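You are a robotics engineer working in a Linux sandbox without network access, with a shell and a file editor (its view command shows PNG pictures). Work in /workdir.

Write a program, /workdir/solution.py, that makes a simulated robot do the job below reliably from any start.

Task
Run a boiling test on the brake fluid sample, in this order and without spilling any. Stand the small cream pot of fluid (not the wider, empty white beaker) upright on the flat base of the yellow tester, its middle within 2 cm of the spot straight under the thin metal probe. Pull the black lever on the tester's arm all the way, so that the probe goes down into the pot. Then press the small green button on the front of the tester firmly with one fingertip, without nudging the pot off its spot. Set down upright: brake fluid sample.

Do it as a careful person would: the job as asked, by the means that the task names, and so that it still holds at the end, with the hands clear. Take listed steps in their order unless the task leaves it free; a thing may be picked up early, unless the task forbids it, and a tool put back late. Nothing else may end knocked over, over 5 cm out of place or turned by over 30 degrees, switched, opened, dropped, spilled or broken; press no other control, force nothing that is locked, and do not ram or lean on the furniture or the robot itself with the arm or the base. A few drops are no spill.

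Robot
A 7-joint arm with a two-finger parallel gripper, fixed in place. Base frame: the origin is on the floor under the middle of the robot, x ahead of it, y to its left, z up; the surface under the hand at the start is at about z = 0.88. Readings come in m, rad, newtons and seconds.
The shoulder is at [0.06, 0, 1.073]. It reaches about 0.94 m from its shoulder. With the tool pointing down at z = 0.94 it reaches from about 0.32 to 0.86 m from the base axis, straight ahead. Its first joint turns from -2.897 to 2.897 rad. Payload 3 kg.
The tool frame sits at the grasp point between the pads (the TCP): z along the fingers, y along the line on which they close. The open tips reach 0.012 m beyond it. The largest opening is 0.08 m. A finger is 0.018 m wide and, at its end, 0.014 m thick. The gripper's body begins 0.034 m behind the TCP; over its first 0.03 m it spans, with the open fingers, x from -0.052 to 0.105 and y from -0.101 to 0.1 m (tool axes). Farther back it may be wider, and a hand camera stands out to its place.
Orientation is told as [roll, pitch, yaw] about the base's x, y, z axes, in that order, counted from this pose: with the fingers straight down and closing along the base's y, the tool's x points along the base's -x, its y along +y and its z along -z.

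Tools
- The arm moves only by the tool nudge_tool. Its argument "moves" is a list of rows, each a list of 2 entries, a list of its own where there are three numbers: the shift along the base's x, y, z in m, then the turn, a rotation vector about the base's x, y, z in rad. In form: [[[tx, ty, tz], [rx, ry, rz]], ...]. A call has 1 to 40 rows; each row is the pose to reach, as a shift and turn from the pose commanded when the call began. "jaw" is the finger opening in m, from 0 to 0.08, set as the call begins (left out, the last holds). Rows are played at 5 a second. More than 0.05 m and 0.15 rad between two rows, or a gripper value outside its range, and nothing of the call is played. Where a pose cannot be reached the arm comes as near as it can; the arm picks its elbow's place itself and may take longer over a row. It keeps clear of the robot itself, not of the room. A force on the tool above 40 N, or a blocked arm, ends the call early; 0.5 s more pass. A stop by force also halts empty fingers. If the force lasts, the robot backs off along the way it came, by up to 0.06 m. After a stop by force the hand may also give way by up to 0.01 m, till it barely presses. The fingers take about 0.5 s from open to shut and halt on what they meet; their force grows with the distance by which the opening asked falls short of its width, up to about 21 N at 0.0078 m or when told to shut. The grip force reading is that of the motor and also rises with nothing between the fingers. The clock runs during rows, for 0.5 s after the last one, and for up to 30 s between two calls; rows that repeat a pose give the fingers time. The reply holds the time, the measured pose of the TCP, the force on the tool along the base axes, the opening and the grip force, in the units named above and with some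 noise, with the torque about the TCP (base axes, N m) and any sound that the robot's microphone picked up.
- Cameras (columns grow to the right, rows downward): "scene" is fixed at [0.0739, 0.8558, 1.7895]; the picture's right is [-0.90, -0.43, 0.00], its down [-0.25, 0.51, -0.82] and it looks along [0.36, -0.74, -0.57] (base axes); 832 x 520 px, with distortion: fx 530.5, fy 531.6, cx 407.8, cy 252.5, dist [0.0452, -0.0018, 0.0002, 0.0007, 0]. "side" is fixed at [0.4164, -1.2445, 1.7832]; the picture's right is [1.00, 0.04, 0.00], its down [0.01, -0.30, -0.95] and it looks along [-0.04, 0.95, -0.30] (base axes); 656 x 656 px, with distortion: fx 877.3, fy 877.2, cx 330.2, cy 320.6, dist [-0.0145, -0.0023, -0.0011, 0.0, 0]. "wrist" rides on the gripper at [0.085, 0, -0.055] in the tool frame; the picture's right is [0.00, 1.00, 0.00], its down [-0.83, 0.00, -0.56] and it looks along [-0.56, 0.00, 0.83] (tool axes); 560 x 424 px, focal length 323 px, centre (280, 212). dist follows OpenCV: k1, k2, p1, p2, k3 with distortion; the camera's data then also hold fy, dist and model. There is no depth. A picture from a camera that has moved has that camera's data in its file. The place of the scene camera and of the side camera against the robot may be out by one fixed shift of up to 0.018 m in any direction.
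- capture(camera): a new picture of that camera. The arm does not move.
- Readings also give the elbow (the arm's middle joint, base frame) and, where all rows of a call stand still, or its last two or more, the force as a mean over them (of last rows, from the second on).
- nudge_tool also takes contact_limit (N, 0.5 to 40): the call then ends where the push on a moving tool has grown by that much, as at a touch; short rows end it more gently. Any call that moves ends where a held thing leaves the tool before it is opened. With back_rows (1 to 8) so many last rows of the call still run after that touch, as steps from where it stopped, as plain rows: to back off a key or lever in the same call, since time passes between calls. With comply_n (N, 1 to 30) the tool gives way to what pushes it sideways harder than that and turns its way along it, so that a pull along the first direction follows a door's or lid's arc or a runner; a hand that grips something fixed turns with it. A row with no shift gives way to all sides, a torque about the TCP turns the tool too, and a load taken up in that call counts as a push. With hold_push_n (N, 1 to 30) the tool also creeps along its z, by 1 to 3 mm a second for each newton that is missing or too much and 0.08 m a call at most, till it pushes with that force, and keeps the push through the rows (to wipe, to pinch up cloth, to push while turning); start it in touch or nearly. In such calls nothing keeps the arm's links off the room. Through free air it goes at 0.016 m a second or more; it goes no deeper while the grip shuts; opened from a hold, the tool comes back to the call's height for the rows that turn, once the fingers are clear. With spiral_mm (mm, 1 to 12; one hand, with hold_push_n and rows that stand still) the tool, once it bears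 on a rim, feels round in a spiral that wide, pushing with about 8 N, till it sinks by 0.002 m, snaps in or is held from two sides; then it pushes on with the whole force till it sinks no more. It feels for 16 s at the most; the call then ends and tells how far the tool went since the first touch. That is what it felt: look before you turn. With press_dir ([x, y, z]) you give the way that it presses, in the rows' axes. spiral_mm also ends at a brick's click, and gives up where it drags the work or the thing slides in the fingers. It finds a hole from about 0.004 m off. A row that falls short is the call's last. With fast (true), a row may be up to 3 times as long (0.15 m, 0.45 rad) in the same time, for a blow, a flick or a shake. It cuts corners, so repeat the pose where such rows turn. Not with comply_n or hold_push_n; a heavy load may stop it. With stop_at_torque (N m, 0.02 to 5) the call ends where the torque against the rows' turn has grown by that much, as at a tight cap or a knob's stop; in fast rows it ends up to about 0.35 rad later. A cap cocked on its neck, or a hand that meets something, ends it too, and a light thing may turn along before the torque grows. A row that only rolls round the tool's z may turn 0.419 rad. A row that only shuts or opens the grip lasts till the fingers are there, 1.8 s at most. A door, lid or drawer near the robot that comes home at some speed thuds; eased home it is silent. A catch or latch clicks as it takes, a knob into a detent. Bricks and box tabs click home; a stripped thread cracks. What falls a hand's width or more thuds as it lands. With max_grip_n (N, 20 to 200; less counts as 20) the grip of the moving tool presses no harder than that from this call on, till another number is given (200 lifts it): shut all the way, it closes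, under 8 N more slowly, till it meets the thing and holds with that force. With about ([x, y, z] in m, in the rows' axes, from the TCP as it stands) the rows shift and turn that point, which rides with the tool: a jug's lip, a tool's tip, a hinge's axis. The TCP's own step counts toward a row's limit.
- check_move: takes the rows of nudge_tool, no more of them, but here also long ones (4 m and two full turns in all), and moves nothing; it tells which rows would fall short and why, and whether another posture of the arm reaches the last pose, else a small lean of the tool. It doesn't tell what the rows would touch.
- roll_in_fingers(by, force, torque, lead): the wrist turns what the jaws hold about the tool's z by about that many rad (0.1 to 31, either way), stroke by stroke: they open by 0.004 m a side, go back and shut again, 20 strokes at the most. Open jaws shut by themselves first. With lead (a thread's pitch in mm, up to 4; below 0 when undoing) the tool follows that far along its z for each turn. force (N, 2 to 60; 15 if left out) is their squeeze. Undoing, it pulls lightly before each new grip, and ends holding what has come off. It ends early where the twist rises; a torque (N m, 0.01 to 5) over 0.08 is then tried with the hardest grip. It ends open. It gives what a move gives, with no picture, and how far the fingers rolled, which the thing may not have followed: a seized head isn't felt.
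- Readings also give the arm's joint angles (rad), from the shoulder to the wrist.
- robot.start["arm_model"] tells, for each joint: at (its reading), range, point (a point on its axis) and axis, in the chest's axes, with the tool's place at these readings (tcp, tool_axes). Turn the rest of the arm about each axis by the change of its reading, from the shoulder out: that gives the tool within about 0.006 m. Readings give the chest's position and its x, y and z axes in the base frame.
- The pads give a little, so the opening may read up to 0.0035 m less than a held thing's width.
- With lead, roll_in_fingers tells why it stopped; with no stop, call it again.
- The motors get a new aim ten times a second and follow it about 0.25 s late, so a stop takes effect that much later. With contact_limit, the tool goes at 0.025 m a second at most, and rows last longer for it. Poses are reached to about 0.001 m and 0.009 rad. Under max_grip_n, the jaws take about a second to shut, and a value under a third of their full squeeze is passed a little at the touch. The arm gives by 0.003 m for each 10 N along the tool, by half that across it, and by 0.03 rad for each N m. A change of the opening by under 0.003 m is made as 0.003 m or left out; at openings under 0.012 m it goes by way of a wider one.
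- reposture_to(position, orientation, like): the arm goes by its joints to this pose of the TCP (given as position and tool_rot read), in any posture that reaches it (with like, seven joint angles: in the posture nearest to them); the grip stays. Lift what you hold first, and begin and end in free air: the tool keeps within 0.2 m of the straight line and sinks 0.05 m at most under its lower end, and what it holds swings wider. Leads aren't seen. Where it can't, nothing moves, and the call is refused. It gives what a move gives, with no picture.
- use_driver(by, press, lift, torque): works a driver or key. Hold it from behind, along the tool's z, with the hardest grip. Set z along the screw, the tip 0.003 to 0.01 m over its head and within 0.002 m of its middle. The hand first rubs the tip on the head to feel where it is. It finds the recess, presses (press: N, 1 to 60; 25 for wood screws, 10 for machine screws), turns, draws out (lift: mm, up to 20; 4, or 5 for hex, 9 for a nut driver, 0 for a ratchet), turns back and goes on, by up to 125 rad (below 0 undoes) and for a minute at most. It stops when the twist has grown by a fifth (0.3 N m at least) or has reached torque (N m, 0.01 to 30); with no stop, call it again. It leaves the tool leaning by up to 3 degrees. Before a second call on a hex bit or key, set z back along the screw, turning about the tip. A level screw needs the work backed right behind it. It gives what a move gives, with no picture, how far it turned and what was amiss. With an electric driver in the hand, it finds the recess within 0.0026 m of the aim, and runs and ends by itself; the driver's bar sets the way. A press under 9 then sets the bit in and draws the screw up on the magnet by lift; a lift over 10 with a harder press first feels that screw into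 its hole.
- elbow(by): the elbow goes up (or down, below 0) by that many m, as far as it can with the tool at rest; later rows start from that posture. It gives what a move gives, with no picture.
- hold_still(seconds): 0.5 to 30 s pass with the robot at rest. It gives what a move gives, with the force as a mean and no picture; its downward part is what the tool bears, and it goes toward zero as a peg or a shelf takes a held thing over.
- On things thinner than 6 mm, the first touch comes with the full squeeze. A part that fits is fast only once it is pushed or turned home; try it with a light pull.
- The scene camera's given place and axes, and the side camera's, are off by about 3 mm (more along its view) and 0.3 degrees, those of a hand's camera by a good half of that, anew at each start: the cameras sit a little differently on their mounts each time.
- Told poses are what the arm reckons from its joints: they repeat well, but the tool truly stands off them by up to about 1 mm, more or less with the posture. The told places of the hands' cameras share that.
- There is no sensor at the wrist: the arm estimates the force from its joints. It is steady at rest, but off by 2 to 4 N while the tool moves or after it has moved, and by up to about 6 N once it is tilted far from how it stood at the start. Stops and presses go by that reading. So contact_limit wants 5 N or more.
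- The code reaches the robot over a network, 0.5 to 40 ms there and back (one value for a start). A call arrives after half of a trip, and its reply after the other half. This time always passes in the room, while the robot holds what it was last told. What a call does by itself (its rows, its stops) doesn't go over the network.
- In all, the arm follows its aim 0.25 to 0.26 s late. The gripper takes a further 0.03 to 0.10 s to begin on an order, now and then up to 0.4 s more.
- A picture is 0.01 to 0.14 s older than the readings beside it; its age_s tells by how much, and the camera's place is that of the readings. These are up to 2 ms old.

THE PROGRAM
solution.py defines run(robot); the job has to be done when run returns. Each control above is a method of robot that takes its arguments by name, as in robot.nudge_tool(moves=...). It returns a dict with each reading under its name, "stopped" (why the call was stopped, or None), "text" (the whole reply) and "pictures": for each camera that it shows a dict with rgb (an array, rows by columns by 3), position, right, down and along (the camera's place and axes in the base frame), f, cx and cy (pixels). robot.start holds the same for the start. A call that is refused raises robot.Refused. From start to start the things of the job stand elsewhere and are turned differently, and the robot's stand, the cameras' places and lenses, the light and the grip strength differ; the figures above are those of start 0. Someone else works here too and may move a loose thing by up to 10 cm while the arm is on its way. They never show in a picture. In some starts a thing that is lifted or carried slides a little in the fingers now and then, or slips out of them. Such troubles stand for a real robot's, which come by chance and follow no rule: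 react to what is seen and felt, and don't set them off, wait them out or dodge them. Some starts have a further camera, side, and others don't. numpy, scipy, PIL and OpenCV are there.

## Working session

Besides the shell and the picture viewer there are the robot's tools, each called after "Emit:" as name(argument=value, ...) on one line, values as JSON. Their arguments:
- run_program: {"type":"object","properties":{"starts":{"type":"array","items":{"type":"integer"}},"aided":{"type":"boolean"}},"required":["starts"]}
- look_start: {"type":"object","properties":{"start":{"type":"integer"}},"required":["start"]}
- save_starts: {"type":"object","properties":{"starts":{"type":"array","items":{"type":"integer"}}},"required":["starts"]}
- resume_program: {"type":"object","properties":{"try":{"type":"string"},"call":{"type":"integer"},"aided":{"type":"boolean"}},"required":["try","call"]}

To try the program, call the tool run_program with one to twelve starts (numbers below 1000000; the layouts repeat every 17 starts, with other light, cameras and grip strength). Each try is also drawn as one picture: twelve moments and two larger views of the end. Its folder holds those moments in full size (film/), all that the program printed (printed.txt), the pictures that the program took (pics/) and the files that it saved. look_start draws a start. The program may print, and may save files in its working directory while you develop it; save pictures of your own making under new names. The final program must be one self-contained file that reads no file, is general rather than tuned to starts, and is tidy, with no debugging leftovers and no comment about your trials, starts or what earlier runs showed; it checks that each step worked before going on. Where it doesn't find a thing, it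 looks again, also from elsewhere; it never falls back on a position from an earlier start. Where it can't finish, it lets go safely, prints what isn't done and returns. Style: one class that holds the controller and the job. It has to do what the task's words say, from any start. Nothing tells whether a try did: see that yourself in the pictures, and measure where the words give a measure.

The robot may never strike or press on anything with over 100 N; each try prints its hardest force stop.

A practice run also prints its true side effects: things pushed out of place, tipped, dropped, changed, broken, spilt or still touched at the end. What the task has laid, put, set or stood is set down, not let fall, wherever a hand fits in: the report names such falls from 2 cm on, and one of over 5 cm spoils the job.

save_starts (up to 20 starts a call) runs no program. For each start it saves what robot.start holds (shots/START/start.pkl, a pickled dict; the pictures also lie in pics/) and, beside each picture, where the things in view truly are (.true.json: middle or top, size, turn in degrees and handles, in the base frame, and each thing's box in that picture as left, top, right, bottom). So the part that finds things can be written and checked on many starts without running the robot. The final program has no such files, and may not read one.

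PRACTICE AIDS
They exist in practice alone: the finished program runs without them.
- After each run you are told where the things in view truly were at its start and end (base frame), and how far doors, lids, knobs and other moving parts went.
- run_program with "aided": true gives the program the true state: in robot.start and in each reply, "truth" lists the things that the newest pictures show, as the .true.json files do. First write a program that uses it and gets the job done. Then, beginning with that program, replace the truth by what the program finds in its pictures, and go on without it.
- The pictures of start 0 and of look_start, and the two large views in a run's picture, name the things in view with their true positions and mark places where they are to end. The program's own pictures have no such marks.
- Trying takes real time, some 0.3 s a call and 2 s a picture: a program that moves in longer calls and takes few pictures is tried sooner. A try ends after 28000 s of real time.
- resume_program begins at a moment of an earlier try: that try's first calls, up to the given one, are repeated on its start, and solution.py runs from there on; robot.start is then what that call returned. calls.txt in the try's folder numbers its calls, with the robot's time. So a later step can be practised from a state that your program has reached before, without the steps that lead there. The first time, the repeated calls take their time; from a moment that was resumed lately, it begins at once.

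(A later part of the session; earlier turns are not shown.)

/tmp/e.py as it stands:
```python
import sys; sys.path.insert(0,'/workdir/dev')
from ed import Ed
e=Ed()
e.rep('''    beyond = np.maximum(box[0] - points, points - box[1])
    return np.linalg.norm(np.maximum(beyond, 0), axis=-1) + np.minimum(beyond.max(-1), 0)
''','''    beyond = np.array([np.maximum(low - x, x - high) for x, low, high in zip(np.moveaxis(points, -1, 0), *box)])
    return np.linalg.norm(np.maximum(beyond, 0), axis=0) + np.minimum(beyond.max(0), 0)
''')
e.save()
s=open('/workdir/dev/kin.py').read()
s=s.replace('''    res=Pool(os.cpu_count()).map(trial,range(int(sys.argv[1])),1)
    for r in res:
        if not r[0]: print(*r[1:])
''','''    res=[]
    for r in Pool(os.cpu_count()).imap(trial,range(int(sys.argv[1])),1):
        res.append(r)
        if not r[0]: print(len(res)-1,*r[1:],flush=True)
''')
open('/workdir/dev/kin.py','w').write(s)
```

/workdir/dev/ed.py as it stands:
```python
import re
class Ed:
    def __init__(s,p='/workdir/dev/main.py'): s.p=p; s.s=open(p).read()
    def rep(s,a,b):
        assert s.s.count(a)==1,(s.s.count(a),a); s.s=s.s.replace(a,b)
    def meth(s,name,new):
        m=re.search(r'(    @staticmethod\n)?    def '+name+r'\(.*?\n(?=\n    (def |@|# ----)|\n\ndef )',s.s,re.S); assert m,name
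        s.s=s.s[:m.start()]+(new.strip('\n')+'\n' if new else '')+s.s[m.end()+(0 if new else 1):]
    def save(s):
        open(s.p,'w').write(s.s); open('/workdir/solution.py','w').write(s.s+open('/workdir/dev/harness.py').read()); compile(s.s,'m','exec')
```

```bash
cd /workdir && python /tmp/e.py 2>/dev/null; grep -c imap dev/kin.py; time python dev/kin.py 160 0.04 R
```

```text
1
0 ([-0.58, 0.06], 45) [-0.223 -0.02 ] [-0.211  0.298] view the arm finds no clear way None 0.319
1 ([-0.52, -0.24], 0) [-0.216  0.214] [-0.211  0.381] button the arm finds no clear way None 0.167
13 ([-0.5, -0.28], 45) [-0.233  0.257] [-0.188  0.423] button the arm finds no clear way None 0.172
21 ([-0.77, 0.17], 45) [-0.145  0.152] [-0.179  0.352] lever the arm finds no clear way None 0.202
22 ([-0.6, -0.05], 45) [-0.251  0.013] [-0.212  0.191] view the arm finds no clear way None 0.182
23 ([-0.77, 0.2], 0) [-0.184  0.18 ] [-0.211  0.44 ] lever the arm finds no clear way None 0.262
28 ([-0.56, -0.22], 45) [-0.231  0.197] [-0.21   0.424] button the arm finds no clear way None 0.228
31 ([-0.51, -0.26], 45) [-0.18   0.071] [-0.21   0.184] button the arm finds no clear way None 0.117
32 ([-0.7, 0.24], 45) [-0.201  0.203] [-0.212  0.319] lever the arm finds no clear way None 0.117
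34 ([-0.6, -0.02], 45) [-0.175 -0.005] [-0.211  0.298] view the arm finds no clear way None 0.306
38 ([-0.61, 0.56], -90) [-0.168  0.182] [-0.179  0.352] lever the arm finds no clear way None 0.171
40 ([-0.78, 0.25], 45) [-0.174  0.207] [-0.215  0.41 ] carry2 the arm finds no clear way 63 0.207
43 ([-0.55, 0.11], -45) [-0.164 -0.056] [-0.213  0.257] view the arm finds no clear way None 0.317
45 ([-0.56, 0.01], 45) [-0.276  0.215] [-0.21   0.424] view the arm finds no clear way None 0.219
46 ([-0.61, 0.56], -90) [-0.221 -0.041] [-0.211  0.248] lever the arm finds no clear way None 0.289
51 ([-0.73, 0.37], -45) [-0.193 -0.013] [-0.211  0.298] lever the arm finds no clear way None 0.312
55 ([-0.59, 0.58], -90) [-0.147  0.205] [-0.179  0.352] lever the arm finds no clear way None 0.151
56 ([-0.58, 0.06], -45) [-0.24   0.001] [-0.214  0.181] view the arm finds no clear way None 0.182
61 ([-0.59, -0.09], 45) [-0.174  0.204] [-0.179  0.352] view the arm finds no clear way None 0.148
62 ([-0.71, 0.25], 45) [-0.265 -0.019] [-0.212  0.191] lever the arm finds no clear way None 0.217
69 ([-0.58, -0.03], 45) [-0.231 -0.034] [-0.234  0.236] view the arm finds no clear way None 0.27
70 ([-0.51, 0.31], -45) [-0.256  0.278] [-0.211  0.45 ] carry1 the arm finds no clear way 432 0.177
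72 ([-0.77, 0.28], -45) [-0.21   0.171] [-0.212  0.319] lever the arm finds no clear way None 0.148
74 ([-0.6, 0.08], 0) [-0.191 -0.022] [-0.211  0.298] view the arm finds no clear way None 0.321
78 ([-0.55, -0.17], 45) [-0.183  0.198] [-0.179  0.352] button the arm finds no clear way None 0.153
80 ([-0.62, 0.11], -45) [-0.175  0.196] [-0.211  0.44 ] view the arm finds no clear way None 0.246
81 ([-0.62, -0.07], 0) [-0.153  0.024] [-0.226  0.237] view the arm finds no clear way None 0.225
85 ([-0.66, 0.49], 0) [-0.23   0.233] [-0.21   0.424] lever the arm finds no clear way None 0.192
91 ([-0.71, 0.44], 0) [-0.211 -0.006] [-0.219  0.335] lever the arm finds no clear way None 0.341
96 ([-0.65, 0.04], 0) [-0.244 -0.031] [-0.212  0.191] view the arm finds no clear way None 0.224
102 ([-0.71, 0.24], 0) [-0.253  0.227] [-0.196  0.448] lever the arm finds no clear way None 0.228
106 ([-0.76, -0.23], 0) [-0.205  0.179] [-0.212  0.319] lever the arm was held up on its way (None) None 0.141
107 ([-0.58, -0.01], -45) [-0.273  0.03 ] [-0.212  0.292] view the arm finds no clear way None 0.269
113 ([-0.62, -0.05], 45) [-0.227  0.007] [-0.212  0.191] view the arm finds no clear way None 0.185
117 ([-0.69, 0.02], 0) [-0.239  0.16 ] [-0.21   0.286] view the arm finds no clear way None 0.13
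118 ([-0.74, 0.04], -45) [-0.116  0.164] [-0.179  0.352] view the arm finds no clear way None 0.198
119 ([-0.76, 0.33], -90) [-0.24   0.001] [-0.182  0.183] lever the arm finds no clear way None 0.191
120 ([-0.6, 0.1], 0) [-0.167  0.198] [-0.211  0.44 ] button the arm finds no clear way None 0.247
122 ([-0.74, 0.42], -45) [-0.247  0.189] [-0.212  0.444] lever the arm finds no clear way None 0.257
123 ([-0.56, 0.55], -90) [-0.162 -0.058] [-0.213  0.257] lever the arm finds no clear way None 0.319
127 ([-0.53, -0.24], 45) [-0.218  0.263] [-0.211  0.45 ] button the arm finds no clear way None 0.187
128 ([-0.62, 0.55], 0) [-0.164  0.046] [-0.21   0.184] lever the arm finds no clear way None 0.146
134 ([-0.57, -0.26], 45) [-0.225  0.165] [-0.21   0.286] button the arm finds no clear way None 0.122
136 ([-0.69, 0.44], -45) [-0.232  0.01 ] [-0.212  0.191] lever the arm finds no clear way None 0.183
137 ([-0.61, -0.04], 0) [-0.163  0.193] [-0.211  0.44 ] view the arm finds no clear way None 0.252
139 ([-0.77, 0.35], -45) [-0.277  0.216] [-0.212  0.444] lever the arm finds no clear way None 0.237
144 ([-0.77, -0.27], -45) [-0.23   0.245] [-0.211  0.45 ] lever the arm finds no clear way None 0.205
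148 ([-0.6, -0.15], 45) [-0.228 -0.027] [-0.211  0.298] button the arm finds no clear way None 0.325
149 ([-0.58, -0.06], -45) [-0.162  0.225] [-0.211  0.381] view the arm finds no clear way None 0.163
151 ([-0.59, -0.04], 0) [-0.27   0.171] [-0.21   0.286] view the arm finds no clear way None 0.13
153 ([-0.54, -0.15], 45) [-0.216 -0.009] [-0.212  0.191] lever the arm finds no clear way None 0.201
154 ([-0.78, 0.03], 45) [-0.2    0.192] [-0.211  0.44 ] button the arm was held up on its way (None) None 0.249
Counter({(1, 0): 50, (1, 1): 25, (1, 2): 9, (2, 2): 5, (2, 1): 5, (2, 3): 4, (2, 0): 4, (1, 3): 3, (1, 4): 1, (2, 4): 1, (2, 5): 1}) 12.942347764968872 108 160
real	5m51.633s
user	11m18.953s
sys	0m5.932s
```

```bash
cd /workdir && wc -l dev/main.py && sed -n 1,420p dev/main.py
```

```text
846 dev/main.py
"""Boiling test on a brake fluid sample: seat the pot, pull the lever, press the button.

Poses are 4x4 matrices. Unless said otherwise, they and all points are in the tester's frame:
the origin is on the bench straight under the probe, x runs from the tester's front to its
back, y to the left of someone who faces it, z up.
"""
import itertools

import cv2
import numpy as np
from scipy.optimize import least_squares
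from scipy.spatial.transform import Rotation

BENCH_Z = 0.88
INWARD, UP = np.array([1.0, 0.0, 0.0]), np.array([0.0, 0.0, 1.0])

# The tester and its surroundings; a box is its lowest and its highest corner.
BASE = np.array([[-0.12, -0.13, 0.0], [0.24, 0.13, 0.09]])
COLUMN = np.array([[0.15, -0.04, 0.09], [0.22, 0.04, 0.38]])
BEAM = np.array([[-0.03, -0.035, 0.32], [0.15, 0.035, 0.38]])
FIXTURES = {
    "bench": np.array([[-0.37, -0.31, -0.06], [0.34, 2.0, 0.0]]),
    "shelf": np.array([[0.10, -0.31, 0.56], [0.34, 2.0, 0.9]]),
    "base": BASE,
    "column": COLUMN,
    "beam": BEAM,
    "probe": np.array([[-0.006, -0.006, 0.217], [0.006, 0.006, 0.417]]),
    "button": np.array([[-0.136, -0.099, 0.041], [-0.12, -0.071, 0.069]]),
    "panel": np.array([[-0.125, -0.03, 0.025], [-0.12, 0.115, 0.075]]),
}
SEAT = np.array([0.0, 0.0, 0.09])
REGRASP_SPOTS = np.array([[-0.07, -0.06, 0.09], [-0.07, 0.06, 0.09]])
BUTTON = np.array([-0.136, -0.085, 0.055])
LAMP = np.array([-0.124, 0.107, 0.06])
PIVOT = np.array([0.04, -0.052, 0.35])
LEVER_RISE = np.radians(63.4)  # of the lever at rest, above the level
LEVER_TRAVEL = np.radians(75)
LEVER_LENGTH, LEVER_GRIP, LEVER_CLEAR = 0.14, 0.118, 0.19  # distances from the pivot
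HANDLE_RADIUS = 0.011
HANDLE_SEEN = 0.68  # least edge score of the handle

# The cups: radius of the middle of the rim, and height.
POT_RADIUS, POT_HEIGHT = 0.025, 0.055
BEAKER_RADIUS, BEAKER_HEIGHT = 0.0335, 0.06
RIM_SEEN, RIM_SURE = 0.55, 0.68  # rim scores from which a cup counts as seen, and as certain
SEAT_TOLERANCE, SEAT_LIMIT = 0.01, 0.017  # how far off its spot the pot may be set down, and may end
SET_DOWN_GAP = 0.012  # from this height on the pot is lowered by feel

# The hand in the tool frame: palm, its thick middle, the box on its back, the wrist's ear.
HAND_BOXES = np.array([
    [[-0.022, -0.103, -0.108], [0.022, 0.103, -0.034]],
    [[-0.032, -0.05, -0.108], [0.032, 0.05, -0.05]],
    [[-0.052, -0.017, -0.083], [-0.03, 0.017, -0.045]],
    [[-0.035, 0.03, -0.14], [0.035, 0.095, -0.108]],
])
# Spheres (x, y, z, radius): the camera, then the wrist.
HAND_SPHERES = np.array([[0.092, 0, -0.066, 0.018]] + [[0, 0, -z, 0.048] for z in (0.13, 0.16, 0.19, 0.22, 0.25)])
OPEN, PRESS_JAW = 0.08, 0.036
FINGER_THICKNESS, FINGER_REACH = 0.014, 0.012
PAD_AHEAD = 0.003  # the pads' middle beyond the TCP
GRIP_HEIGHT = 0.042  # of the pads' middle over the pot's foot
LOW_DIP = np.radians(20)  # the camera stays short of the probe, the hand's back above the base
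STEEP_DIPS = np.radians([50, 65, 80])

JOINT_MARGIN = 0.1
ATTEMPTS = 3


def pose(position=(0, 0, 0), turn=(0, 0, 0)):
    """The pose with this position and rotation vector."""
    matrix = np.eye(4)
    matrix[:3, :3] = Rotation.from_rotvec(turn).as_matrix()
    matrix[:3, 3] = position
    return matrix


def hand_pose(position, heading, dip, roll=0.0):
    """The tool pointing along a heading and dipped under the level; with no roll its camera is on top."""
    return pose(position, heading * UP) @ pose(turn=(0, np.pi / 2 + dip, 0)) @ pose(turn=(np.pi + roll) * UP)


def apply(matrix, points):
    return np.asarray(points) @ matrix[:3, :3].T + matrix[:3, 3]


def difference(start, end):
    """The shift and the rotation vector that take one pose to another."""
    return end[:3, 3] - start[:3, 3], Rotation.from_matrix(end[:3, :3] @ start[:3, :3].T).as_rotvec()


def subdivide(path, step, turn_step=0.12):
    """Evenly spaced poses along a path, without its first."""
    poses = []
    for start, end in zip(path, path[1:]):
        shift, turn = difference(start, end)
        count = int(np.ceil(max(np.linalg.norm(shift) / step, np.linalg.norm(turn) / turn_step, 1)))
        for part in np.arange(1, count + 1) / count:
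            between = pose(turn=part * turn) @ start
            between[:3, 3] = start[:3, 3] + part * shift
            poses.append(between)
    return poses


def grid(low, high, step):
    """Points that fill a box."""
    axes = [np.linspace(a, b, int(np.ceil((b - a) / step)) + 1) for a, b in zip(low, high)]
    return np.stack(np.meshgrid(*axes), -1).reshape(-1, len(axes))


def box_distance(points, box):
    """Distance of points from a box, below zero inside it."""
    beyond = np.array([np.maximum(low - x, x - high) for x, low, high in zip(np.moveaxis(points, -1, 0), *box)])
    return np.linalg.norm(np.maximum(beyond, 0), axis=0) + np.minimum(beyond.max(0), 0)


def cylinder_distance(points, foot, axis, radius, length):
    along = (points - foot) @ axis
    across = np.linalg.norm(points - foot - along[..., None] * axis, axis=-1)
    return box_distance(np.stack([across, along], -1), np.array([[-radius, 0], [radius, length]]))


def climb(score, start, steps, halvings=4):
    """Pattern search for the peak of a function that scores many points at once: (score, point)."""
    best = np.array(start, float)
    moves = np.array(list(itertools.product(*[(0, -step, step) if step else (0,) for step in steps])))
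    for _ in range(halvings):
        for _ in range(10):
            scores = score(best + moves)
            index = int(np.argmax(scores))
            best = best + moves[index]
            if index == 0:
                break
        moves = moves / 2
    return scores[index], best


def yellowness(rgb):
    """About 0.8 on the tester's paint, 0.4 on cream and 0 on grey."""
    red, green, blue = np.moveaxis(np.asarray(rgb, np.float32), -1, 0)
    return (np.minimum(red, 1.3 * green) - blue) / (np.maximum(red, green) + 15)


class BoilingTest:
    """Controls the arm and does the job. A step that cannot be done raises RuntimeError."""

    def __init__(self, robot):
        self.robot = robot
        self.state = robot.start
        self.frame = np.eye(4)  # the tester's frame in the base frame
        self.aim = self.measured()  # the commanded pose, in the base frame
        self.jaw = OPEN
        self.pot = None  # the middle of its foot, while it stands at a known place
        self.beaker = None
        self.held_rim = None  # the middle of the pot's rim in the tool frame, while it is held
        self.rim_radius = POT_RADIUS  # as it appeared when the pot was last seen standing
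        self.lever = 0.0
        spots = grid((-0.36, -0.3, 0), (0.1, 0.55, 0), 0.0025)
        self.bench_spots = spots[box_distance(spots, BASE) > 0.015]  # where a cup may stand

        model = robot.start["arm_model"]
        chest = pose(robot.start["chest position"])
        chest[:3, :3] = np.transpose(robot.start["chest axes"])
        tool = pose(model["tcp"])
        tool[:3, :3] = np.transpose(model["tool_axes"])
        self.model_tool = chest @ tool
        self.model_joints = np.array(model["at"])
        self.model_points = apply(chest, model["point"])
        self.model_axes = np.array(model["axis"]) @ chest[:3, :3].T
        self.low, self.high = np.transpose(model["range"])
        filled = [(grid(*box, 0.01), box) for box in HAND_BOXES]
        self.hand_points = np.vstack([points[box_distance(points, box) > -1e-6] for points, box in filled])

    # ---- The job

    def run(self):
        steps = [
            ("find the tester", self.find_tester),
            ("stand the pot under the probe", self.seat_pot),
            ("pull the lever", self.pull_lever),
            ("start the test with the button", self.start_test),
        ]
        for index, (_, step) in enumerate(steps):
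            try:
                step()
            except (RuntimeError, self.robot.Refused) as trouble:
                print(f"Stopped: {trouble}. Not done: {'; '.join(name for name, _ in steps[index:])}.")
                self.let_go()
                return
        print("Done: the pot stands under the lowered probe and the test has run.")

    def find_tester(self):
        """Fix the tester's frame: roughly from the height of the start, then from close by."""
        hints = [spot for spot in map(self.yellow_spot, self.robot.start["pictures"].values()) if spot is not None]
        bearings = [np.arctan2(spot[1], spot[0]) for spot in hints] + [0.0, 0.8, 1.6, -0.8, -1.6]
        for bearing in bearings:
            self.swing_to(bearing)
            if self.recognise_tester(self.look()):
                break
        else:
            raise RuntimeError("the tester is not to be seen")
        for side in (0.0, -0.06, 0.06):
            if self.fit_tester([self.view_from((-0.28, side, 0.24), 18), self.view_from((-0.125, side, 0.2), 40)]):
                return
        raise RuntimeError("the tester's outline is not clear")

    def seat_pot(self):
        """Carry the pot until it is seen standing under the probe."""
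        for _ in range(3 * ATTEMPTS):
            if self.pot is None:
                self.survey()
            if self.pot_seated():
                return
            grasp, hover, place = self.approach(self.carry_plans())
            lifted, *onward = self.carry_path(hover, place)
            if not (self.pick_pot(grasp, hover) and self.carry_pot([lifted], grasp)):
                continue
            if self.allowance(grasp)[2] > POT_HEIGHT - GRIP_HEIGHT:
                # It hangs by its rim: put it back and grip it anew.
                onward, place = [hover, pose(SET_DOWN_GAP * UP) @ grasp], grasp
            if self.carry_pot(onward, place):
                self.set_pot_down(place)
        if not self.pot_seated():
            raise RuntimeError("the pot does not stand under the probe")

    def pot_seated(self, tolerance=SEAT_TOLERANCE):
        return self.pot is not None and np.linalg.norm(self.pot - SEAT) < tolerance

    def pick_pot(self, grasp, hover):
        """From above the pot, take hold of it, unless things are no longer where the plan has them."""
        planned, self.pot = self.pot, None
        picture = self.look()
        seen = self.pot_near(picture, planned)
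        if seen is None or np.linalg.norm(seen - planned) > 0.01 or self.beaker_moved(picture):
            return False
        grasp, hover = (pose(seen - planned) @ stage for stage in (grasp, hover))
        if self.move([hover, grasp], step=0.005, contact_limit=6) and not self.pot_gone(seen, 0.005):
            if abs(self.grip(0.0) - 2 * POT_RADIUS) < 0.006:
                self.held_rim = apply(np.linalg.inv(self.measured()), seen + POT_HEIGHT * UP)
                return True
        self.grip(OPEN)
        self.travel([hover], step=0.015)
        return False

    def carry_pot(self, path, place):
        """Take the held pot along a path toward its place; tells whether the fingers still hold it."""
        for stage in path:
            arrived = self.move([pose(self.allowance(place)) @ stage], step=0.012, turn_step=0.06)
            if not (arrived and self.track_held_pot()):
                self.let_go()
                return False
        return True

    def allowance(self, place):
        """The shift of the hand at a place that makes up for the pot's sliding in the fingers."""
        shift = self.foot_at(place) - (apply(place, self.held_rim) - POT_HEIGHT * UP)
        ahead = np.cross(UP, place[:3, 1])
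        # The hand has no room any nearer to the probe, or any lower.
        return shift - max(shift @ ahead, 0) * ahead - min(shift[2], 0) * UP

    def set_pot_down(self, place):
        """Lower the pot till it is borne, let go, draw back and see where it stands."""
        self.touch_down(pose(self.allowance(place) - SET_DOWN_GAP * UP) @ place, step=0.001)
        self.grip(OPEN)
        self.held_rim = None
        back = np.cross(place[:3, 1], UP)
        self.travel([pose(0.05 * back + 0.04 * UP - 0.02 * place[:3, 2]) @ self.commanded()], step=0.012)
        self.pot = self.pot_near(self.look(), self.foot_at(place))

    def pull_lever(self):
        """Take the lever by its end, swing it down to its stop and see that it stays there."""
        for attempt in range(ATTEMPTS):
            hold = self.approach(self.lever_plans())
            if attempt == 0 and self.pot_gone(self.pot, SEAT_TOLERANCE):
                self.pot = None
                self.seat_pot()
                continue
            self.track_lever()
            self.travel([self.lever_pose(self.lever, LEVER_CLEAR, hold)])
            pulled = 0.0
            if self.move([self.lever_pose(self.lever, LEVER_GRIP, hold)], step=0.005, contact_limit=8):
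                if abs(self.grip(0.0) - 2 * HANDLE_RADIUS) < 0.005:
                    self.swing_lever(hold)
                    self.lever = pulled = self.hand_lever_angle()
                self.move([self.lever_pose(self.lever, LEVER_GRIP, hold)] * 3, jaw=OPEN)
            self.travel([self.lever_pose(self.lever, LEVER_CLEAR, hold)], step=0.015)
            self.track_lever()
            if pulled > LEVER_TRAVEL - np.radians(3) and self.lever > pulled - np.radians(6):
                return
        raise RuntimeError("the lever does not go all the way down")

    def swing_lever(self, hold):
        """Follow the lever's arc, the last of it in small steps until the stop is felt."""
        angle = max(self.lever, LEVER_TRAVEL - np.radians(5))
        arc = [self.lever_pose(part, LEVER_GRIP, hold) for part in np.linspace(self.lever, angle, 30)[1:]]
        if not self.move(arc):
            return
        pull = -self.lever_direction(LEVER_TRAVEL - np.pi / 2)
        running = self.push(pull)
        while angle < LEVER_TRAVEL + np.radians(9):
            before = self.hand_lever_angle()
            angle += np.radians(1)
            if not self.move([self.lever_pose(angle, LEVER_GRIP, hold)]):
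                return
            stalled = self.hand_lever_angle() - before < np.radians(0.4)
            if self.push(pull) > 33 or (stalled and self.push(pull) > running + 7):
                return

    def start_test(self):
        """Press the button, and see that the test runs to its end with the pot on its spot."""
        for _ in range(ATTEMPTS):
            self.check_pot()
            self.press_button()
            if self.await_lamp():
                self.check_pot()
                return
        raise RuntimeError("the tester's DONE lamp stays dark")

    def check_pot(self):
        self.survey()
        if not self.pot_seated(SEAT_LIMIT):
            raise RuntimeError("the pot has left its spot")

    def press_button(self):
        """Push the button with one fingertip until it clicks or resists, then firmly home."""
        ready = self.approach(self.button_plans(), jaw=PRESS_JAW)
        at_rest = self.push(INWARD)
        for depth in np.arange(0.008, 0.033, 0.002):
            self.move([pose(depth * INWARD) @ ready], step=0.002)
            if "click" in self.state["text"] or self.push(INWARD) > at_rest + 20:
                break
        self.move([pose((depth + 0.006) * INWARD) @ ready], step=0.002)
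        self.travel([ready], step=0.005)
        self.travel([pose((-0.02, 0, 0.1)) @ ready], step=0.02)

    def await_lamp(self):
        """Watch the tester's DONE lamp with the hand clear; tells whether it lights."""
        self.view_from((-0.26, 0.0, 0.2), 20)
        for _ in range(6):
            self.state = self.robot.hold_still(seconds=12)
            if self.lamp_lit(self.look()):
                return True
        return False

    def let_go(self):
        """Set down what is held on whatever is under it, open the hand and draw it back."""
        if self.jaw > 0:
            return
        if self.held_rim is not None and self.state["gripper_width"] > POT_RADIUS:
            self.touch_down(pose((GRIP_HEIGHT - 0.005 - self.measured()[2, 3]) * UP) @ self.commanded(), step=0.002)
        self.held_rim = None
        self.grip(OPEN)
        self.move([pose(0.02 * UP) @ self.commanded() @ pose(-0.06 * UP)], step=0.005, contact_limit=8)

    # ---- Plans: each is (what the step needs to know, the path that the hand is to take)

    def carry_plans(self):
        """Ways to carry the pot, the roomiest first.

        Only a low hand fits under the probe. Where that has no room at the pot, a steep hand
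        takes the pot to a free spot on the tester's base, to be gripped anew there.
        """
        if self.pot[2] < SEAT[2] / 2:
            skip, lift, dips = ("pot", "bench"), 0.08, (LOW_DIP, *STEEP_DIPS)
        else:
            skip, lift, dips = ("pot", "base"), 0.04, (LOW_DIP,)
        picks = []
        for dip, heading in itertools.product(dips, np.radians(np.arange(-75, 76, 7.5))):
            grasp = self.grasp_pose(self.pot, heading, dip)
            # The pot rises a little backward, or else whichever way leaves it the most room.
            drifts = 0.02 * np.array([np.cross(grasp[:3, 1], UP), (-1, 0, 0), (0, 0, 0), (0, 1, 0), (0, -1, 0)])
            gaps = self.distance(self.pot + POT_HEIGHT * UP + drifts, skip) - POT_RADIUS
            hover = pose(lift * UP + drifts[np.argmax(np.minimum(gaps, 0.016))]) @ grasp
            room = min(self.hand_room([hover, grasp], jaw, skip) for jaw in (OPEN, 2 * POT_RADIUS))
            if room > 0.002:
                merit = min(room, 0.018) - 0.004 * abs(heading) - (0.009 + 0.001 * dip if dip > LOW_DIP else 0)
                picks.append((merit, dip, grasp, hover))
        plans = []
        for _, dip, grasp, hover in sorted(picks, key=lambda pick: -pick[0]):
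            spots = REGRASP_SPOTS if dip > LOW_DIP else [SEAT]
            for heading, spot in itertools.product(np.radians([0, -25, 25]), spots):
                place = self.grasp_pose(spot, heading, dip)
                plans.append(((grasp, hover, place), [hover, grasp, *self.carry_path(hover, place), place]))
        return plans

    @staticmethod
    def grasp_pose(foot, heading, dip):
        return hand_pose(foot + GRIP_HEIGHT * UP, heading, dip) @ pose(-PAD_AHEAD * UP)

    @staticmethod
    def foot_at(grasp):
        return apply(grasp, PAD_AHEAD * UP) - GRIP_HEIGHT * UP

    @staticmethod
    def carry_path(hover, place):
        """Up to above the tester's base, across to just short of the place, and in."""
        short = pose(0.04 * np.cross(place[:3, 1], UP) + 0.025 * UP) @ place
        lifted = hover.copy()
        lifted[2, 3] = short[2, 3]
        return [lifted, short, pose(SET_DOWN_GAP * UP) @ place]

    def lever_plans(self):
        plans = []
        for roll, lean in itertools.product((np.pi / 2, -np.pi / 2), np.radians([0, 20, -20, 35, -35])):
            hold = pose(turn=(lean, 0, 0)) @ pose(turn=roll * UP)
            arc = [self.lever_pose(angle, LEVER_GRIP, hold) for angle in np.linspace(self.lever, LEVER_TRAVEL + 0.1, 9)]
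            before, after = (self.lever_pose(angle, LEVER_CLEAR, hold) for angle in (self.lever, LEVER_TRAVEL))
            path = [before, *arc, after]
            if self.hand_room(path, OPEN, skip=("lever",)) > 0.006:
                plans.append((abs(lean), hold, path))
        return [plan[1:] for plan in sorted(plans, key=lambda plan: plan[0])]

    @staticmethod
    def lever_direction(angle):
        return np.array([-np.cos(LEVER_RISE - angle), 0, np.sin(LEVER_RISE - angle)])

    def lever_pose(self, angle, distance, hold):
        """The hand on the line of the lever, pointing at the pivot, then turned by `hold`."""
        return hand_pose(PIVOT + distance * self.lever_direction(angle), 0, LEVER_RISE - angle) @ hold

    def hand_lever_angle(self):
```

```bash
cd /workdir && sed -n 420,900p dev/main.py
```

```text
    def hand_lever_angle(self):
        back, _, rise = self.measured()[:3, 3] - PIVOT
        return LEVER_RISE - np.arctan2(rise, -back)

    def button_plans(self):
        """Ways to put the leading edge of one fingertip on the button, the other finger beside it."""
        plans = []
        for dip, heading, side in itertools.product(np.radians([20, 35, 50]), np.radians([0, -15, 15]), (-1, 1)):
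            tip = (0.007, side * (PRESS_JAW + FINGER_THICKNESS) / 2, FINGER_REACH)
            touch = hand_pose(BUTTON, heading, dip) @ pose(-np.array(tip))
            ready, home = (pose(depth * INWARD) @ touch for depth in (-0.012, 0.025))
            if heading * side <= 0 and self.hand_room([ready, touch], PRESS_JAW, skip=("button",)) > 0.008:
                plans.append((ready, [ready, home, ready, pose((-0.02, 0, 0.1)) @ ready]))
        return plans

    # ---- Seeing

    def look(self):
        return self.robot.capture(camera="wrist")["pictures"]["wrist"]

    def view_from(self, position, dip_degrees):
        """Take a picture with the hand at this place, facing the tester as squarely as the arm allows."""
        headings = np.radians([0, 15, -15, 30, -30, 45, -45])
        self.approach([(None, [hand_pose(position, heading, np.radians(dip_degrees))]) for heading in headings])
        return self.look()

    def eye(self, picture):
        return apply(np.linalg.inv(self.frame), picture["position"])

    @staticmethod
    def project(picture, points):
        """Pixels of base-frame points in a wrist picture."""
        seen = (points - picture["position"]) @ np.transpose([picture["right"], picture["down"], picture["along"]])
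        return picture["f"] * seen[..., :2] / np.maximum(seen[..., 2:], 0.01) + [picture["cx"], picture["cy"]]

    def colours(self, picture, points, blur=0.6):
        """The colours that a wrist picture shows at these points; NaN outside of it."""
        pixels = self.project(picture, apply(self.frame, points)).astype(np.float32).reshape(1, -1, 2)
        image = cv2.GaussianBlur(np.asarray(picture["rgb"], np.float32), (0, 0), blur)
        parts = [cv2.remap(image, pixels[:, first:first + 30000], None, cv2.INTER_LINEAR, borderValue=(np.nan,) * 3)
                 for first in range(0, pixels.shape[1], 30000)]
        return np.hstack(parts).reshape(np.shape(points))

    @staticmethod
    def yellow_mask(picture):
        """The tester's paint, at a quarter of the picture's size."""
        return (yellowness(cv2.blur(np.asarray(picture["rgb"], np.float32), (3, 3))[::4, ::4]) > 0.6).astype(np.uint8)

    def yellow_spot(self, picture):
        """Roughly where the largest yellow thing in a picture is (base frame), or None."""
        count, _, stats, middles = cv2.connectedComponentsWithStats(self.yellow_mask(picture))
        areas = stats[1:, cv2.CC_STAT_AREA]
        if count < 2 or areas.max() < 100:
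            return None
        right, down = (4 * middles[1 + areas.argmax()] - [picture["cx"], picture["cy"]]) / picture["f"]
        ray = np.dot([right, down, 1], [picture["right"], picture["down"], picture["along"]])
        return picture["position"] + ray * (BENCH_Z + 0.12 - picture["position"][2]) / ray[2] if ray[2] < 0 else None

    def recognise_tester(self, picture):
        """Match the tester's shape to the yellow in a picture; its green button confirms the match."""
        spot, mask = self.yellow_spot(picture), self.yellow_mask(picture)
        if spot is None:
            return False
        corners = np.array([list(itertools.product(*box.T)) for box in (BASE, COLUMN, BEAM)])

        def frame(guess):
            return pose((*guess[:2], BENCH_Z), guess[2] * UP) @ pose((-BASE[:, 0].mean(), 0, 0))

        def overlap(guess):
            shape = np.zeros_like(mask)
            for pixels in self.project(picture, apply(frame(guess), corners)):
                cv2.fillConvexPoly(shape, cv2.convexHull(pixels.round().astype(np.int32)), 1, shift=2)
            return np.count_nonzero(shape & mask) / np.count_nonzero(shape | mask)

        matches = [climb(lambda guesses: list(map(overlap, guesses)), (*spot[:2], turn), (0.04, 0.04, 0.2))
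                   for turn in np.arange(12) * np.pi / 6]
        for score, guess in sorted(matches, key=lambda match: -match[0]):
            self.frame = frame(guess)
            if score > 0.5 and self.fit_tester([picture]) and self.button_seen(picture):
                return True
        self.frame = np.eye(4)
        return False

    @staticmethod
    def tester_outline(eye):
        """Points on the outlines of the tester's rounded boxes as seen from `eye`, and their normals."""
        points, normals = [], []
        for box, rounding in ((BASE, 0.008), (COLUMN, 0.004), (BEAM, 0.004)):
            core = box + [[rounding], [-rounding]]
            for along, first, second in itertools.product(range(3), (0, 1), (0, 1)):
                across = [(along + 1) % 3, (along + 2) % 3]
                ends = core.copy()
                ends[:, across] = core[[first, second], across]
                normal = np.cross(np.eye(3)[along], eye - ends[0])
                outward = np.sign(normal[across]) * [2 * first - 1, 2 * second - 1]
                if outward[0] == outward[1]:
                    normal *= outward[0] / np.linalg.norm(normal)
                    points.append(grid(*ends, 0.008)[1:-1] + rounding * normal)
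                    normals.append(np.tile(normal, (len(points[-1]), 1)))
        return np.vstack(points), np.vstack(normals)

    def fit_tester(self, pictures):
        """Refine the tester's frame on the edges of its paint; tells whether they agree with it."""
        for reach in (0.03, 0.015, 0.006, 0.006):
            offsets = np.linspace(-reach, reach, 41)
            slopes, misses = [], []
            for picture in pictures:
                points, normals = self.tester_outline(self.eye(picture))
                rgb = self.colours(picture, points[:, None] + offsets[:, None] * normals[:, None])
                edge = (yellowness(rgb[:, 0]) > 0.55) & (yellowness(rgb[:, -1]) < 0.4)
                fall = np.maximum(-np.diff(rgb[edge, :, 1] - rgb[edge, :, 2]), 1e-3) ** 4
                misses.append(fall @ (offsets[1:] + offsets[:-1]) / 2 / fall.sum(1))
                slopes.append(np.column_stack([normals[:, :2], np.cross(points, normals)[:, 2]])[edge])
            slopes, misses = np.vstack(slopes), np.concatenate(misses)
            if len(misses) < 40:
                return False
            fit = least_squares(lambda change: slopes @ change - misses, np.zeros(3), loss="cauchy", f_scale=reach / 3)
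            self.frame = self.frame @ pose((*fit.x[:2], 0), fit.x[2] * UP)
        return np.mean(np.abs(fit.fun) < 0.004) > 0.7

    def button_seen(self, picture):
        red, green, blue = self.colours(picture, grid(BUTTON - (0, 0.012, 0.012), BUTTON + (0, 0.012, 0.012), 0.003)).T
        return np.mean(green > 1.2 * np.maximum(red, blue)) > 0.25

    def lamp_lit(self, picture):
        """Whether the DONE lamp is about as bright as the paint round it, or brighter."""
        lamp = self.colours(picture, grid(LAMP - (0, 0.004, 0.004), LAMP + (0, 0.004, 0.004), 0.002))
        paint = self.colours(picture, grid((BASE[0, 0], -0.06, 0.05), (BASE[0, 0], -0.04, 0.07), 0.005))
        return np.percentile(lamp[:, 1], 25) > 0.8 * np.median(paint[:, 1])

    def track_lever(self):
        """Correct the lever's angle, if a dark bar with an edge on either side shows clearly in its plane."""
        def score(angle):
            line = PIVOT + np.linspace(0.07, 0.135, 14)[:, None] * self.lever_direction(angle)
            across = HANDLE_RADIUS * np.array([-1.25, -0.75, 0, 0.75, 1.25])
            rgb = self.colours(picture, line[:, None] + across[:, None] * self.lever_direction(angle + np.pi / 2))
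            edges = np.tanh(2 * np.abs(np.diff(np.log(rgb + 20), axis=1)).max(-1))
            return np.nansum(np.minimum(edges[:, 0], edges[:, -1]) * (rgb[:, 2].max(-1) < 130)) / len(line)

        picture = self.look()
        best = max(np.radians(np.arange(-3, 80, 0.5)), key=score)
        if score(best) > HANDLE_SEEN:
            self.lever = best

    def find_rim(self, picture, middles, radius, least=RIM_SEEN):
        """A level, bright ring of about this radius near one of these points: (middle, radius), or (None, None)."""
        angles = np.arange(32) * np.pi / 16
        circle = np.column_stack([np.cos(angles), np.sin(angles), np.zeros_like(angles)])
        pixel = np.linalg.norm(apply(self.frame, middles.mean(0)) - picture["position"]) / picture["f"]
        beside, blur = 0.0018 + pixel, max(0.6, 0.0005 / pixel)

        def score(rings, spokes=circle):
            inner, rim, outer = (self.colours(picture, rings[:, None, :3] + (rings[:, None, 3:] + shift) * spokes, blur)
                                 for shift in (-beside, 0, beside))
            ridge = sum(np.tanh((rim - side).max(-1) / 22) for side in (inner, outer)) / 2
            return np.nansum(ridge, 1) / np.maximum(np.isfinite(ridge).sum(1), 0.6 * len(spokes))

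        rings = np.insert(middles, 3, radius, axis=1)
        likely = rings[np.argsort(score(rings, circle[::2]))[-10:]]
        peaks = [climb(score, ring, (0.001, 0.001, 0, 0.0005), halvings=3) for ring in likely]
        for best, ring in sorted(peaks, key=lambda peak: -peak[0]):
            if best > least and abs(ring[3] / radius - 1) < 0.1:
                return ring[:3], ring[3]
        return None, None

    def pot_near(self, picture, foot):
        """The foot of the pot if it stands within a few centimetres of this point, else None."""
        around = grid((-0.025, -0.025, POT_HEIGHT), (0.025, 0.025, POT_HEIGHT), 0.001)
        rim, radius = self.find_rim(picture, foot + around, POT_RADIUS)
        if rim is None:
            return None
        self.rim_radius = radius
        return rim - POT_HEIGHT * UP

    def beaker_in(self, picture, least=RIM_SEEN):
        """The foot of the beaker if it shows on the bench, else None."""
        rim, _ = self.find_rim(picture, self.bench_spots + BEAKER_HEIGHT * UP, BEAKER_RADIUS, least)
        return None if rim is None else rim - BEAKER_HEIGHT * UP

    def beaker_moved(self, picture):
        seen = self.beaker_in(picture, RIM_SURE)
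        return seen is not None and self.beaker is not None and np.linalg.norm(seen - self.beaker) > 0.015

    def pot_gone(self, foot, tolerance):
        """Whether this point is in the camera's view, not behind the tester's base, and the pot is not there."""
        picture = self.look()
        sight = np.linspace(self.eye(picture), foot + (POT_RADIUS / 2, 0, POT_HEIGHT), 50)
        if box_distance(sight, BASE).min() < 0 or np.isnan(self.colours(picture, sight[-1])).any():
            return False
        seen = self.pot_near(picture, foot)
        return seen is None or np.linalg.norm(seen - foot) > tolerance

    def track_held_pot(self):
        """See where the pot sits in the fingers; tells whether they still hold it."""
        if self.state["gripper_width"] < POT_RADIUS:
            return False
        picture, tool = self.look(), self.measured()
        around = apply(tool, self.held_rim) + grid((-0.012, -0.012, -0.027), (0.012, 0.012, 0.003), 0.0015)
        rim, radius = self.find_rim(picture, around, self.rim_radius)
        if rim is not None:
            eye = self.eye(picture)
            self.held_rim = apply(np.linalg.inv(tool), eye + (rim - eye) * self.rim_radius / radius)
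        return True

    def survey(self):
        """Find the pot, on the bench or on the tester, and the beaker, from as many sides as it takes."""
        anywhere = np.vstack([self.bench_spots, grid((-0.12, -0.13, SEAT[2]), (0.14, 0.13, SEAT[2]), 0.002)])
        self.pot = self.beaker = None
        for position in ((-0.3, 0.0, 0.42), (-0.26, 0.15, 0.33), (-0.26, -0.12, 0.33), (-0.22, 0.0, 0.25)):
            try:
                picture = self.view_from(position, 42)
            except RuntimeError:
                continue
            if self.pot is None:
                rim, _ = self.find_rim(picture, anywhere + POT_HEIGHT * UP, POT_RADIUS)
                self.pot = None if rim is None else rim - POT_HEIGHT * UP
            if self.beaker is None:
                self.beaker = self.beaker_in(picture)
            if self.pot is not None and self.beaker is not None:
                return
        if self.pot is None:
            raise RuntimeError("no upright pot is to be seen")

    # ---- Room and reach

    def distance(self, points, skip=()):
        """How far each point is from the nearest thing that is not named in `skip`."""
        cylinders = {
            "pot": (self.pot, UP, POT_RADIUS + 0.002, POT_HEIGHT),
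            "beaker": (self.beaker, UP, BEAKER_RADIUS + 0.005, BEAKER_HEIGHT),
            "lever": (PIVOT, self.lever_direction(self.lever), HANDLE_RADIUS + 0.002, LEVER_LENGTH),
        }
        distances = [box_distance(points, box) for name, box in FIXTURES.items() if name not in skip]
        distances += [cylinder_distance(points, *shape) for name, shape in cylinders.items()
                      if name not in skip and shape[0] is not None]
        return np.min(distances, axis=0)

    def hand_room(self, path, jaw, skip=()):
        """The hand's least distance from the things round it along a path."""
        finger = np.vstack([grid((-0.009, 0, -0.008), (0.009, FINGER_THICKNESS, FINGER_REACH), 0.007),
                            grid((-0.011, 0.004, -0.034), (0.011, 0.027, -0.015), 0.01)]) + (0, jaw / 2, 0)
        surface = np.vstack([self.hand_points, finger, finger * (1, -1, 1)])
        spheres = np.vstack([np.pad(surface, ((0, 0), (0, 1))), HAND_SPHERES])
        points = np.array([apply(stage, spheres[:, :3]) for stage in subdivide(path, 0.015)])
        return np.min(self.distance(points, skip) - spheres[:, 3])

    def arm_room(self, joints):
        """The least distance of the elbow, the forearm and its shell from the things round them."""
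        _, points, axes = self.forward(joints)
        forearm = np.linspace(points[3], points[5], 6)
        shell = points[5] + 0.075 * axes[5] - np.outer([0, 0.07, 0.14], axes[4])
        radii = [0.1, 0.11, 0.1, 0.08, 0.06, 0.055, 0.055, 0.05, 0.05]
        return np.min(self.distance(apply(np.linalg.inv(self.frame), np.vstack([forearm, shell]))) - radii)

    def forward(self, joints):
        """The tool's pose and each joint's point and axis at these angles, in the base frame."""
        moved, points, axes = np.eye(4), [], []
        turns = Rotation.from_rotvec(self.model_axes * (joints - self.model_joints)[:, None]).as_matrix()
        for point, axis, turn in zip(self.model_points, self.model_axes, turns):
            points.append(apply(moved, point))
            axes.append(moved[:3, :3] @ axis)
            moved[:3, :3] = moved[:3, :3] @ turn
            moved[:3, 3] = points[-1] - moved[:3, :3] @ point
        return moved @ self.model_tool, np.array(points), np.array(axes)

    def solve(self, target, joints, rounds=8):
        """Joint angles near these that reach a pose, or None."""
        for _ in range(rounds):
            tool, points, axes = self.forward(joints)
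            error = np.concatenate(difference(tool, self.frame @ target))
            if np.abs(error).max() < 5e-4:
                return joints
            jacobian = np.hstack([np.cross(axes, tool[:3, 3] - points), axes]).T
            change = jacobian.T @ np.linalg.solve(jacobian @ jacobian.T + 1e-4 * np.eye(6), error)
            joints = np.clip(joints + change * min(1, 0.4 / np.abs(change).max()), self.low, self.high)
        return None

    def margin(self, joints):
        return min(np.min(joints - self.low), np.min(self.high - joints))

    def ease(self, joints, path):
        """The joints' least distance from their ends as the arm follows a path; 0 where it cannot."""
        least = np.inf
        for target in subdivide(path, 0.04):
            reached = self.solve(target, joints)
            if reached is None or np.abs(reached - joints).max() > 0.6 or self.arm_room(reached) < 0.005:
                return 0.0
            if self.margin(reached) <= self.margin(joints):
                least = min(least, self.margin(reached))
            joints = reached
        return least

    def postures(self, target):
        """Postures with the elbow up that reach a pose."""
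        x, y, _ = apply(self.frame, target[:3, 3])
        seeds = itertools.product((0, 0.5, -0.5), ((-1.2, -1.5), (1.2, 1.2), (0, -np.pi)))
        found = [self.solve(target, np.array([np.arctan2(y, x) + swivel, -0.2, -swivel, 2.0, twist, 1.0, roll]), 60)
                 for swivel, (twist, roll) in seeds]
        return [joints for joints in found if joints is not None and self.margin(joints) > JOINT_MARGIN]

    @staticmethod
    def withdrawn(stage, front, height):
        """This pose, brought out to at least so far in front of the probe and so high."""
        stage = stage.copy()
        stage[0, 3], stage[2, 3] = min(stage[0, 3], -front), max(stage[2, 3], height)
        return stage

    def free_way(self, start, end, jaw):
        """A path between two poses with room for the hand, or None."""
        ends = [self.withdrawn(stage, -np.inf, 0.16) for stage in (start, end)]
        snug = [min(self.hand_room([stage, stage], jaw), 0.03) - 0.002 for stage in (start, *ends, end)]
        if self.hand_room([ends[1], end], jaw) < min(snug[3], 0.005):
            return None
        for front, height in ((None, None), (0.2, 0.2), (0.28, 0.3)):
            detour = [] if front is None else [self.withdrawn(stage, front, height) for stage in ends]
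            way = [ends[0], *detour, ends[1]]
            if self.hand_room(way, jaw) > max(min(snug[1:3]), 0.002):
                return [start, *way, end]
        return None

    def approach(self, plans, jaw=OPEN):
        """Go to the beginning of the first plan that the arm can follow, in another posture if need be."""
        joints, start = np.array(self.state["joint angles"]), self.commanded()
        for details, path in plans:
            way = self.free_way(start, path[0], max(jaw, self.jaw))
            if way and self.ease(joints, way + path[1:]) > JOINT_MARGIN and self.in_reach(way[1:] + path[1:]):
                self.travel(way[1:], jaw=jaw)
                return details
        for details, path in plans:
            gate = self.withdrawn(path[0], 0.3, 0.4)
            way = self.free_way(gate, path[0], max(jaw, self.jaw))
            rated = [(self.ease(posture, way + path[1:]), posture) for posture in self.postures(gate)] if way else []
            for ease, posture in sorted(rated, key=lambda item: -min(item[0], 0.5)):
                if ease > JOINT_MARGIN and self.reposture(gate, posture) and self.in_reach(way[1:] + path[1:]):
                    self.travel(way[1:], jaw=jaw)
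                    return details
        raise RuntimeError("the arm finds no clear way")

    # ---- Moving

    def measured(self):
        tool = pose(self.state["position"], Rotation.from_euler("xyz", self.state["tool_rot"]).as_rotvec())
        return np.linalg.inv(self.frame) @ tool @ pose(turn=(0, np.pi, 0))

    def commanded(self):
        return np.linalg.inv(self.frame) @ self.aim

    def push(self, direction):
        """How hard the hand pushes in a direction."""
        return -np.dot(self.state["contact_force"], self.frame[:3, :3] @ direction)

    def rows(self, poses):
        """Poses as shifts and turns from the commanded one, the turns running on past half a turn."""
        rows, last = [], np.zeros(3)
        for stage in poses:
            shift, turn = difference(self.aim, self.frame @ stage)
            other_way = turn * (1 - 2 * np.pi / max(np.linalg.norm(turn), 1e-9))
            last = min(turn, other_way, key=lambda choice: np.linalg.norm(choice - last))
            rows.append([shift.tolist(), last.tolist()])
        return rows

    def in_reach(self, path):
        return "fall short" not in self.robot.check_move(moves=self.rows(path))["text"]

    def move(self, path, step=0.03, turn_step=0.12, jaw=None, **options):
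        """Move through these poses; tells whether the hand got to the last without being stopped."""
        if jaw is not None:
            options["jaw"] = self.jaw = jaw
        poses = subdivide([self.commanded(), *path], step, turn_step)
        for first in range(0, len(poses), 40):
            part = poses[first:first + 40]
            self.state = self.robot.nudge_tool(moves=self.rows(part), **options)
            if self.state["stopped"] or "commanded pose" in self.state["text"]:
                self.aim = self.frame @ self.measured()
                return False
            self.aim = self.frame @ part[-1]
        return True

    def travel(self, path, **options):
        """Move through what should be free air."""
        if not self.move(path, **options):
            raise RuntimeError(f"the arm was held up on its way ({self.state['stopped']})")

    def touch_down(self, lowest, step):
        """Go down toward a pose until a touch; the force is noisy, so it counts only once the hand gets no lower."""
        for _ in range(2 * ATTEMPTS):
            height = self.measured()[2, 3]
            if self.move([lowest], step=step, contact_limit=5) or height - self.measured()[2, 3] < 0.001:
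                return

    def grip(self, opening):
        """Open or shut the fingers with the hand at rest; gives the width that they come to."""
        self.move([self.commanded()] * 4, jaw=opening)
        return self.state["gripper_width"]

    def swing_to(self, bearing):
        """Swing round the robot's axis at the height of the start, to look out along a bearing (base frame)."""
        x, y, height = self.state["position"]
        radius, now = np.hypot(x, y), np.arctan2(y, x)
        arc = [hand_pose((radius * np.cos(angle), radius * np.sin(angle), height), angle, np.radians(78), np.pi)
               for angle in np.linspace(now, bearing, 2 + int(abs(bearing - now) / 0.3))]
        # The hand leans out before it rolls, which keeps it clear of the forearm.
        start = self.commanded()
        self.move([start @ pose(turn=np.cross(UP, arc[0][:3, 2] @ start[:3, :3])), *arc])

    def reposture(self, target, posture):
        """From free air, go by the joints to a pose in a given posture; tells whether that was done."""
        start = self.commanded()
        way = self.free_way(start, self.withdrawn(start, 0.3, 0.4), self.jaw)
        if way is None:
            return False
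        self.move(way[1:])
        if self.hand_room([self.commanded()] * 2, self.jaw) < 0.08:
            return False
        goal = self.frame @ target
        angles = Rotation.from_matrix((goal @ pose(turn=(0, np.pi, 0)))[:3, :3]).as_euler("xyz")
        try:
            self.state = self.robot.reposture_to(position=goal[:3, 3].tolist(), orientation=angles.tolist(),
                                                 like=posture.tolist())
        except self.robot.Refused:
            return False
        self.aim = self.frame @ self.measured() if self.state["stopped"] else goal
        return not self.state["stopped"]


def run(robot):
    BoilingTest(robot).run()
```

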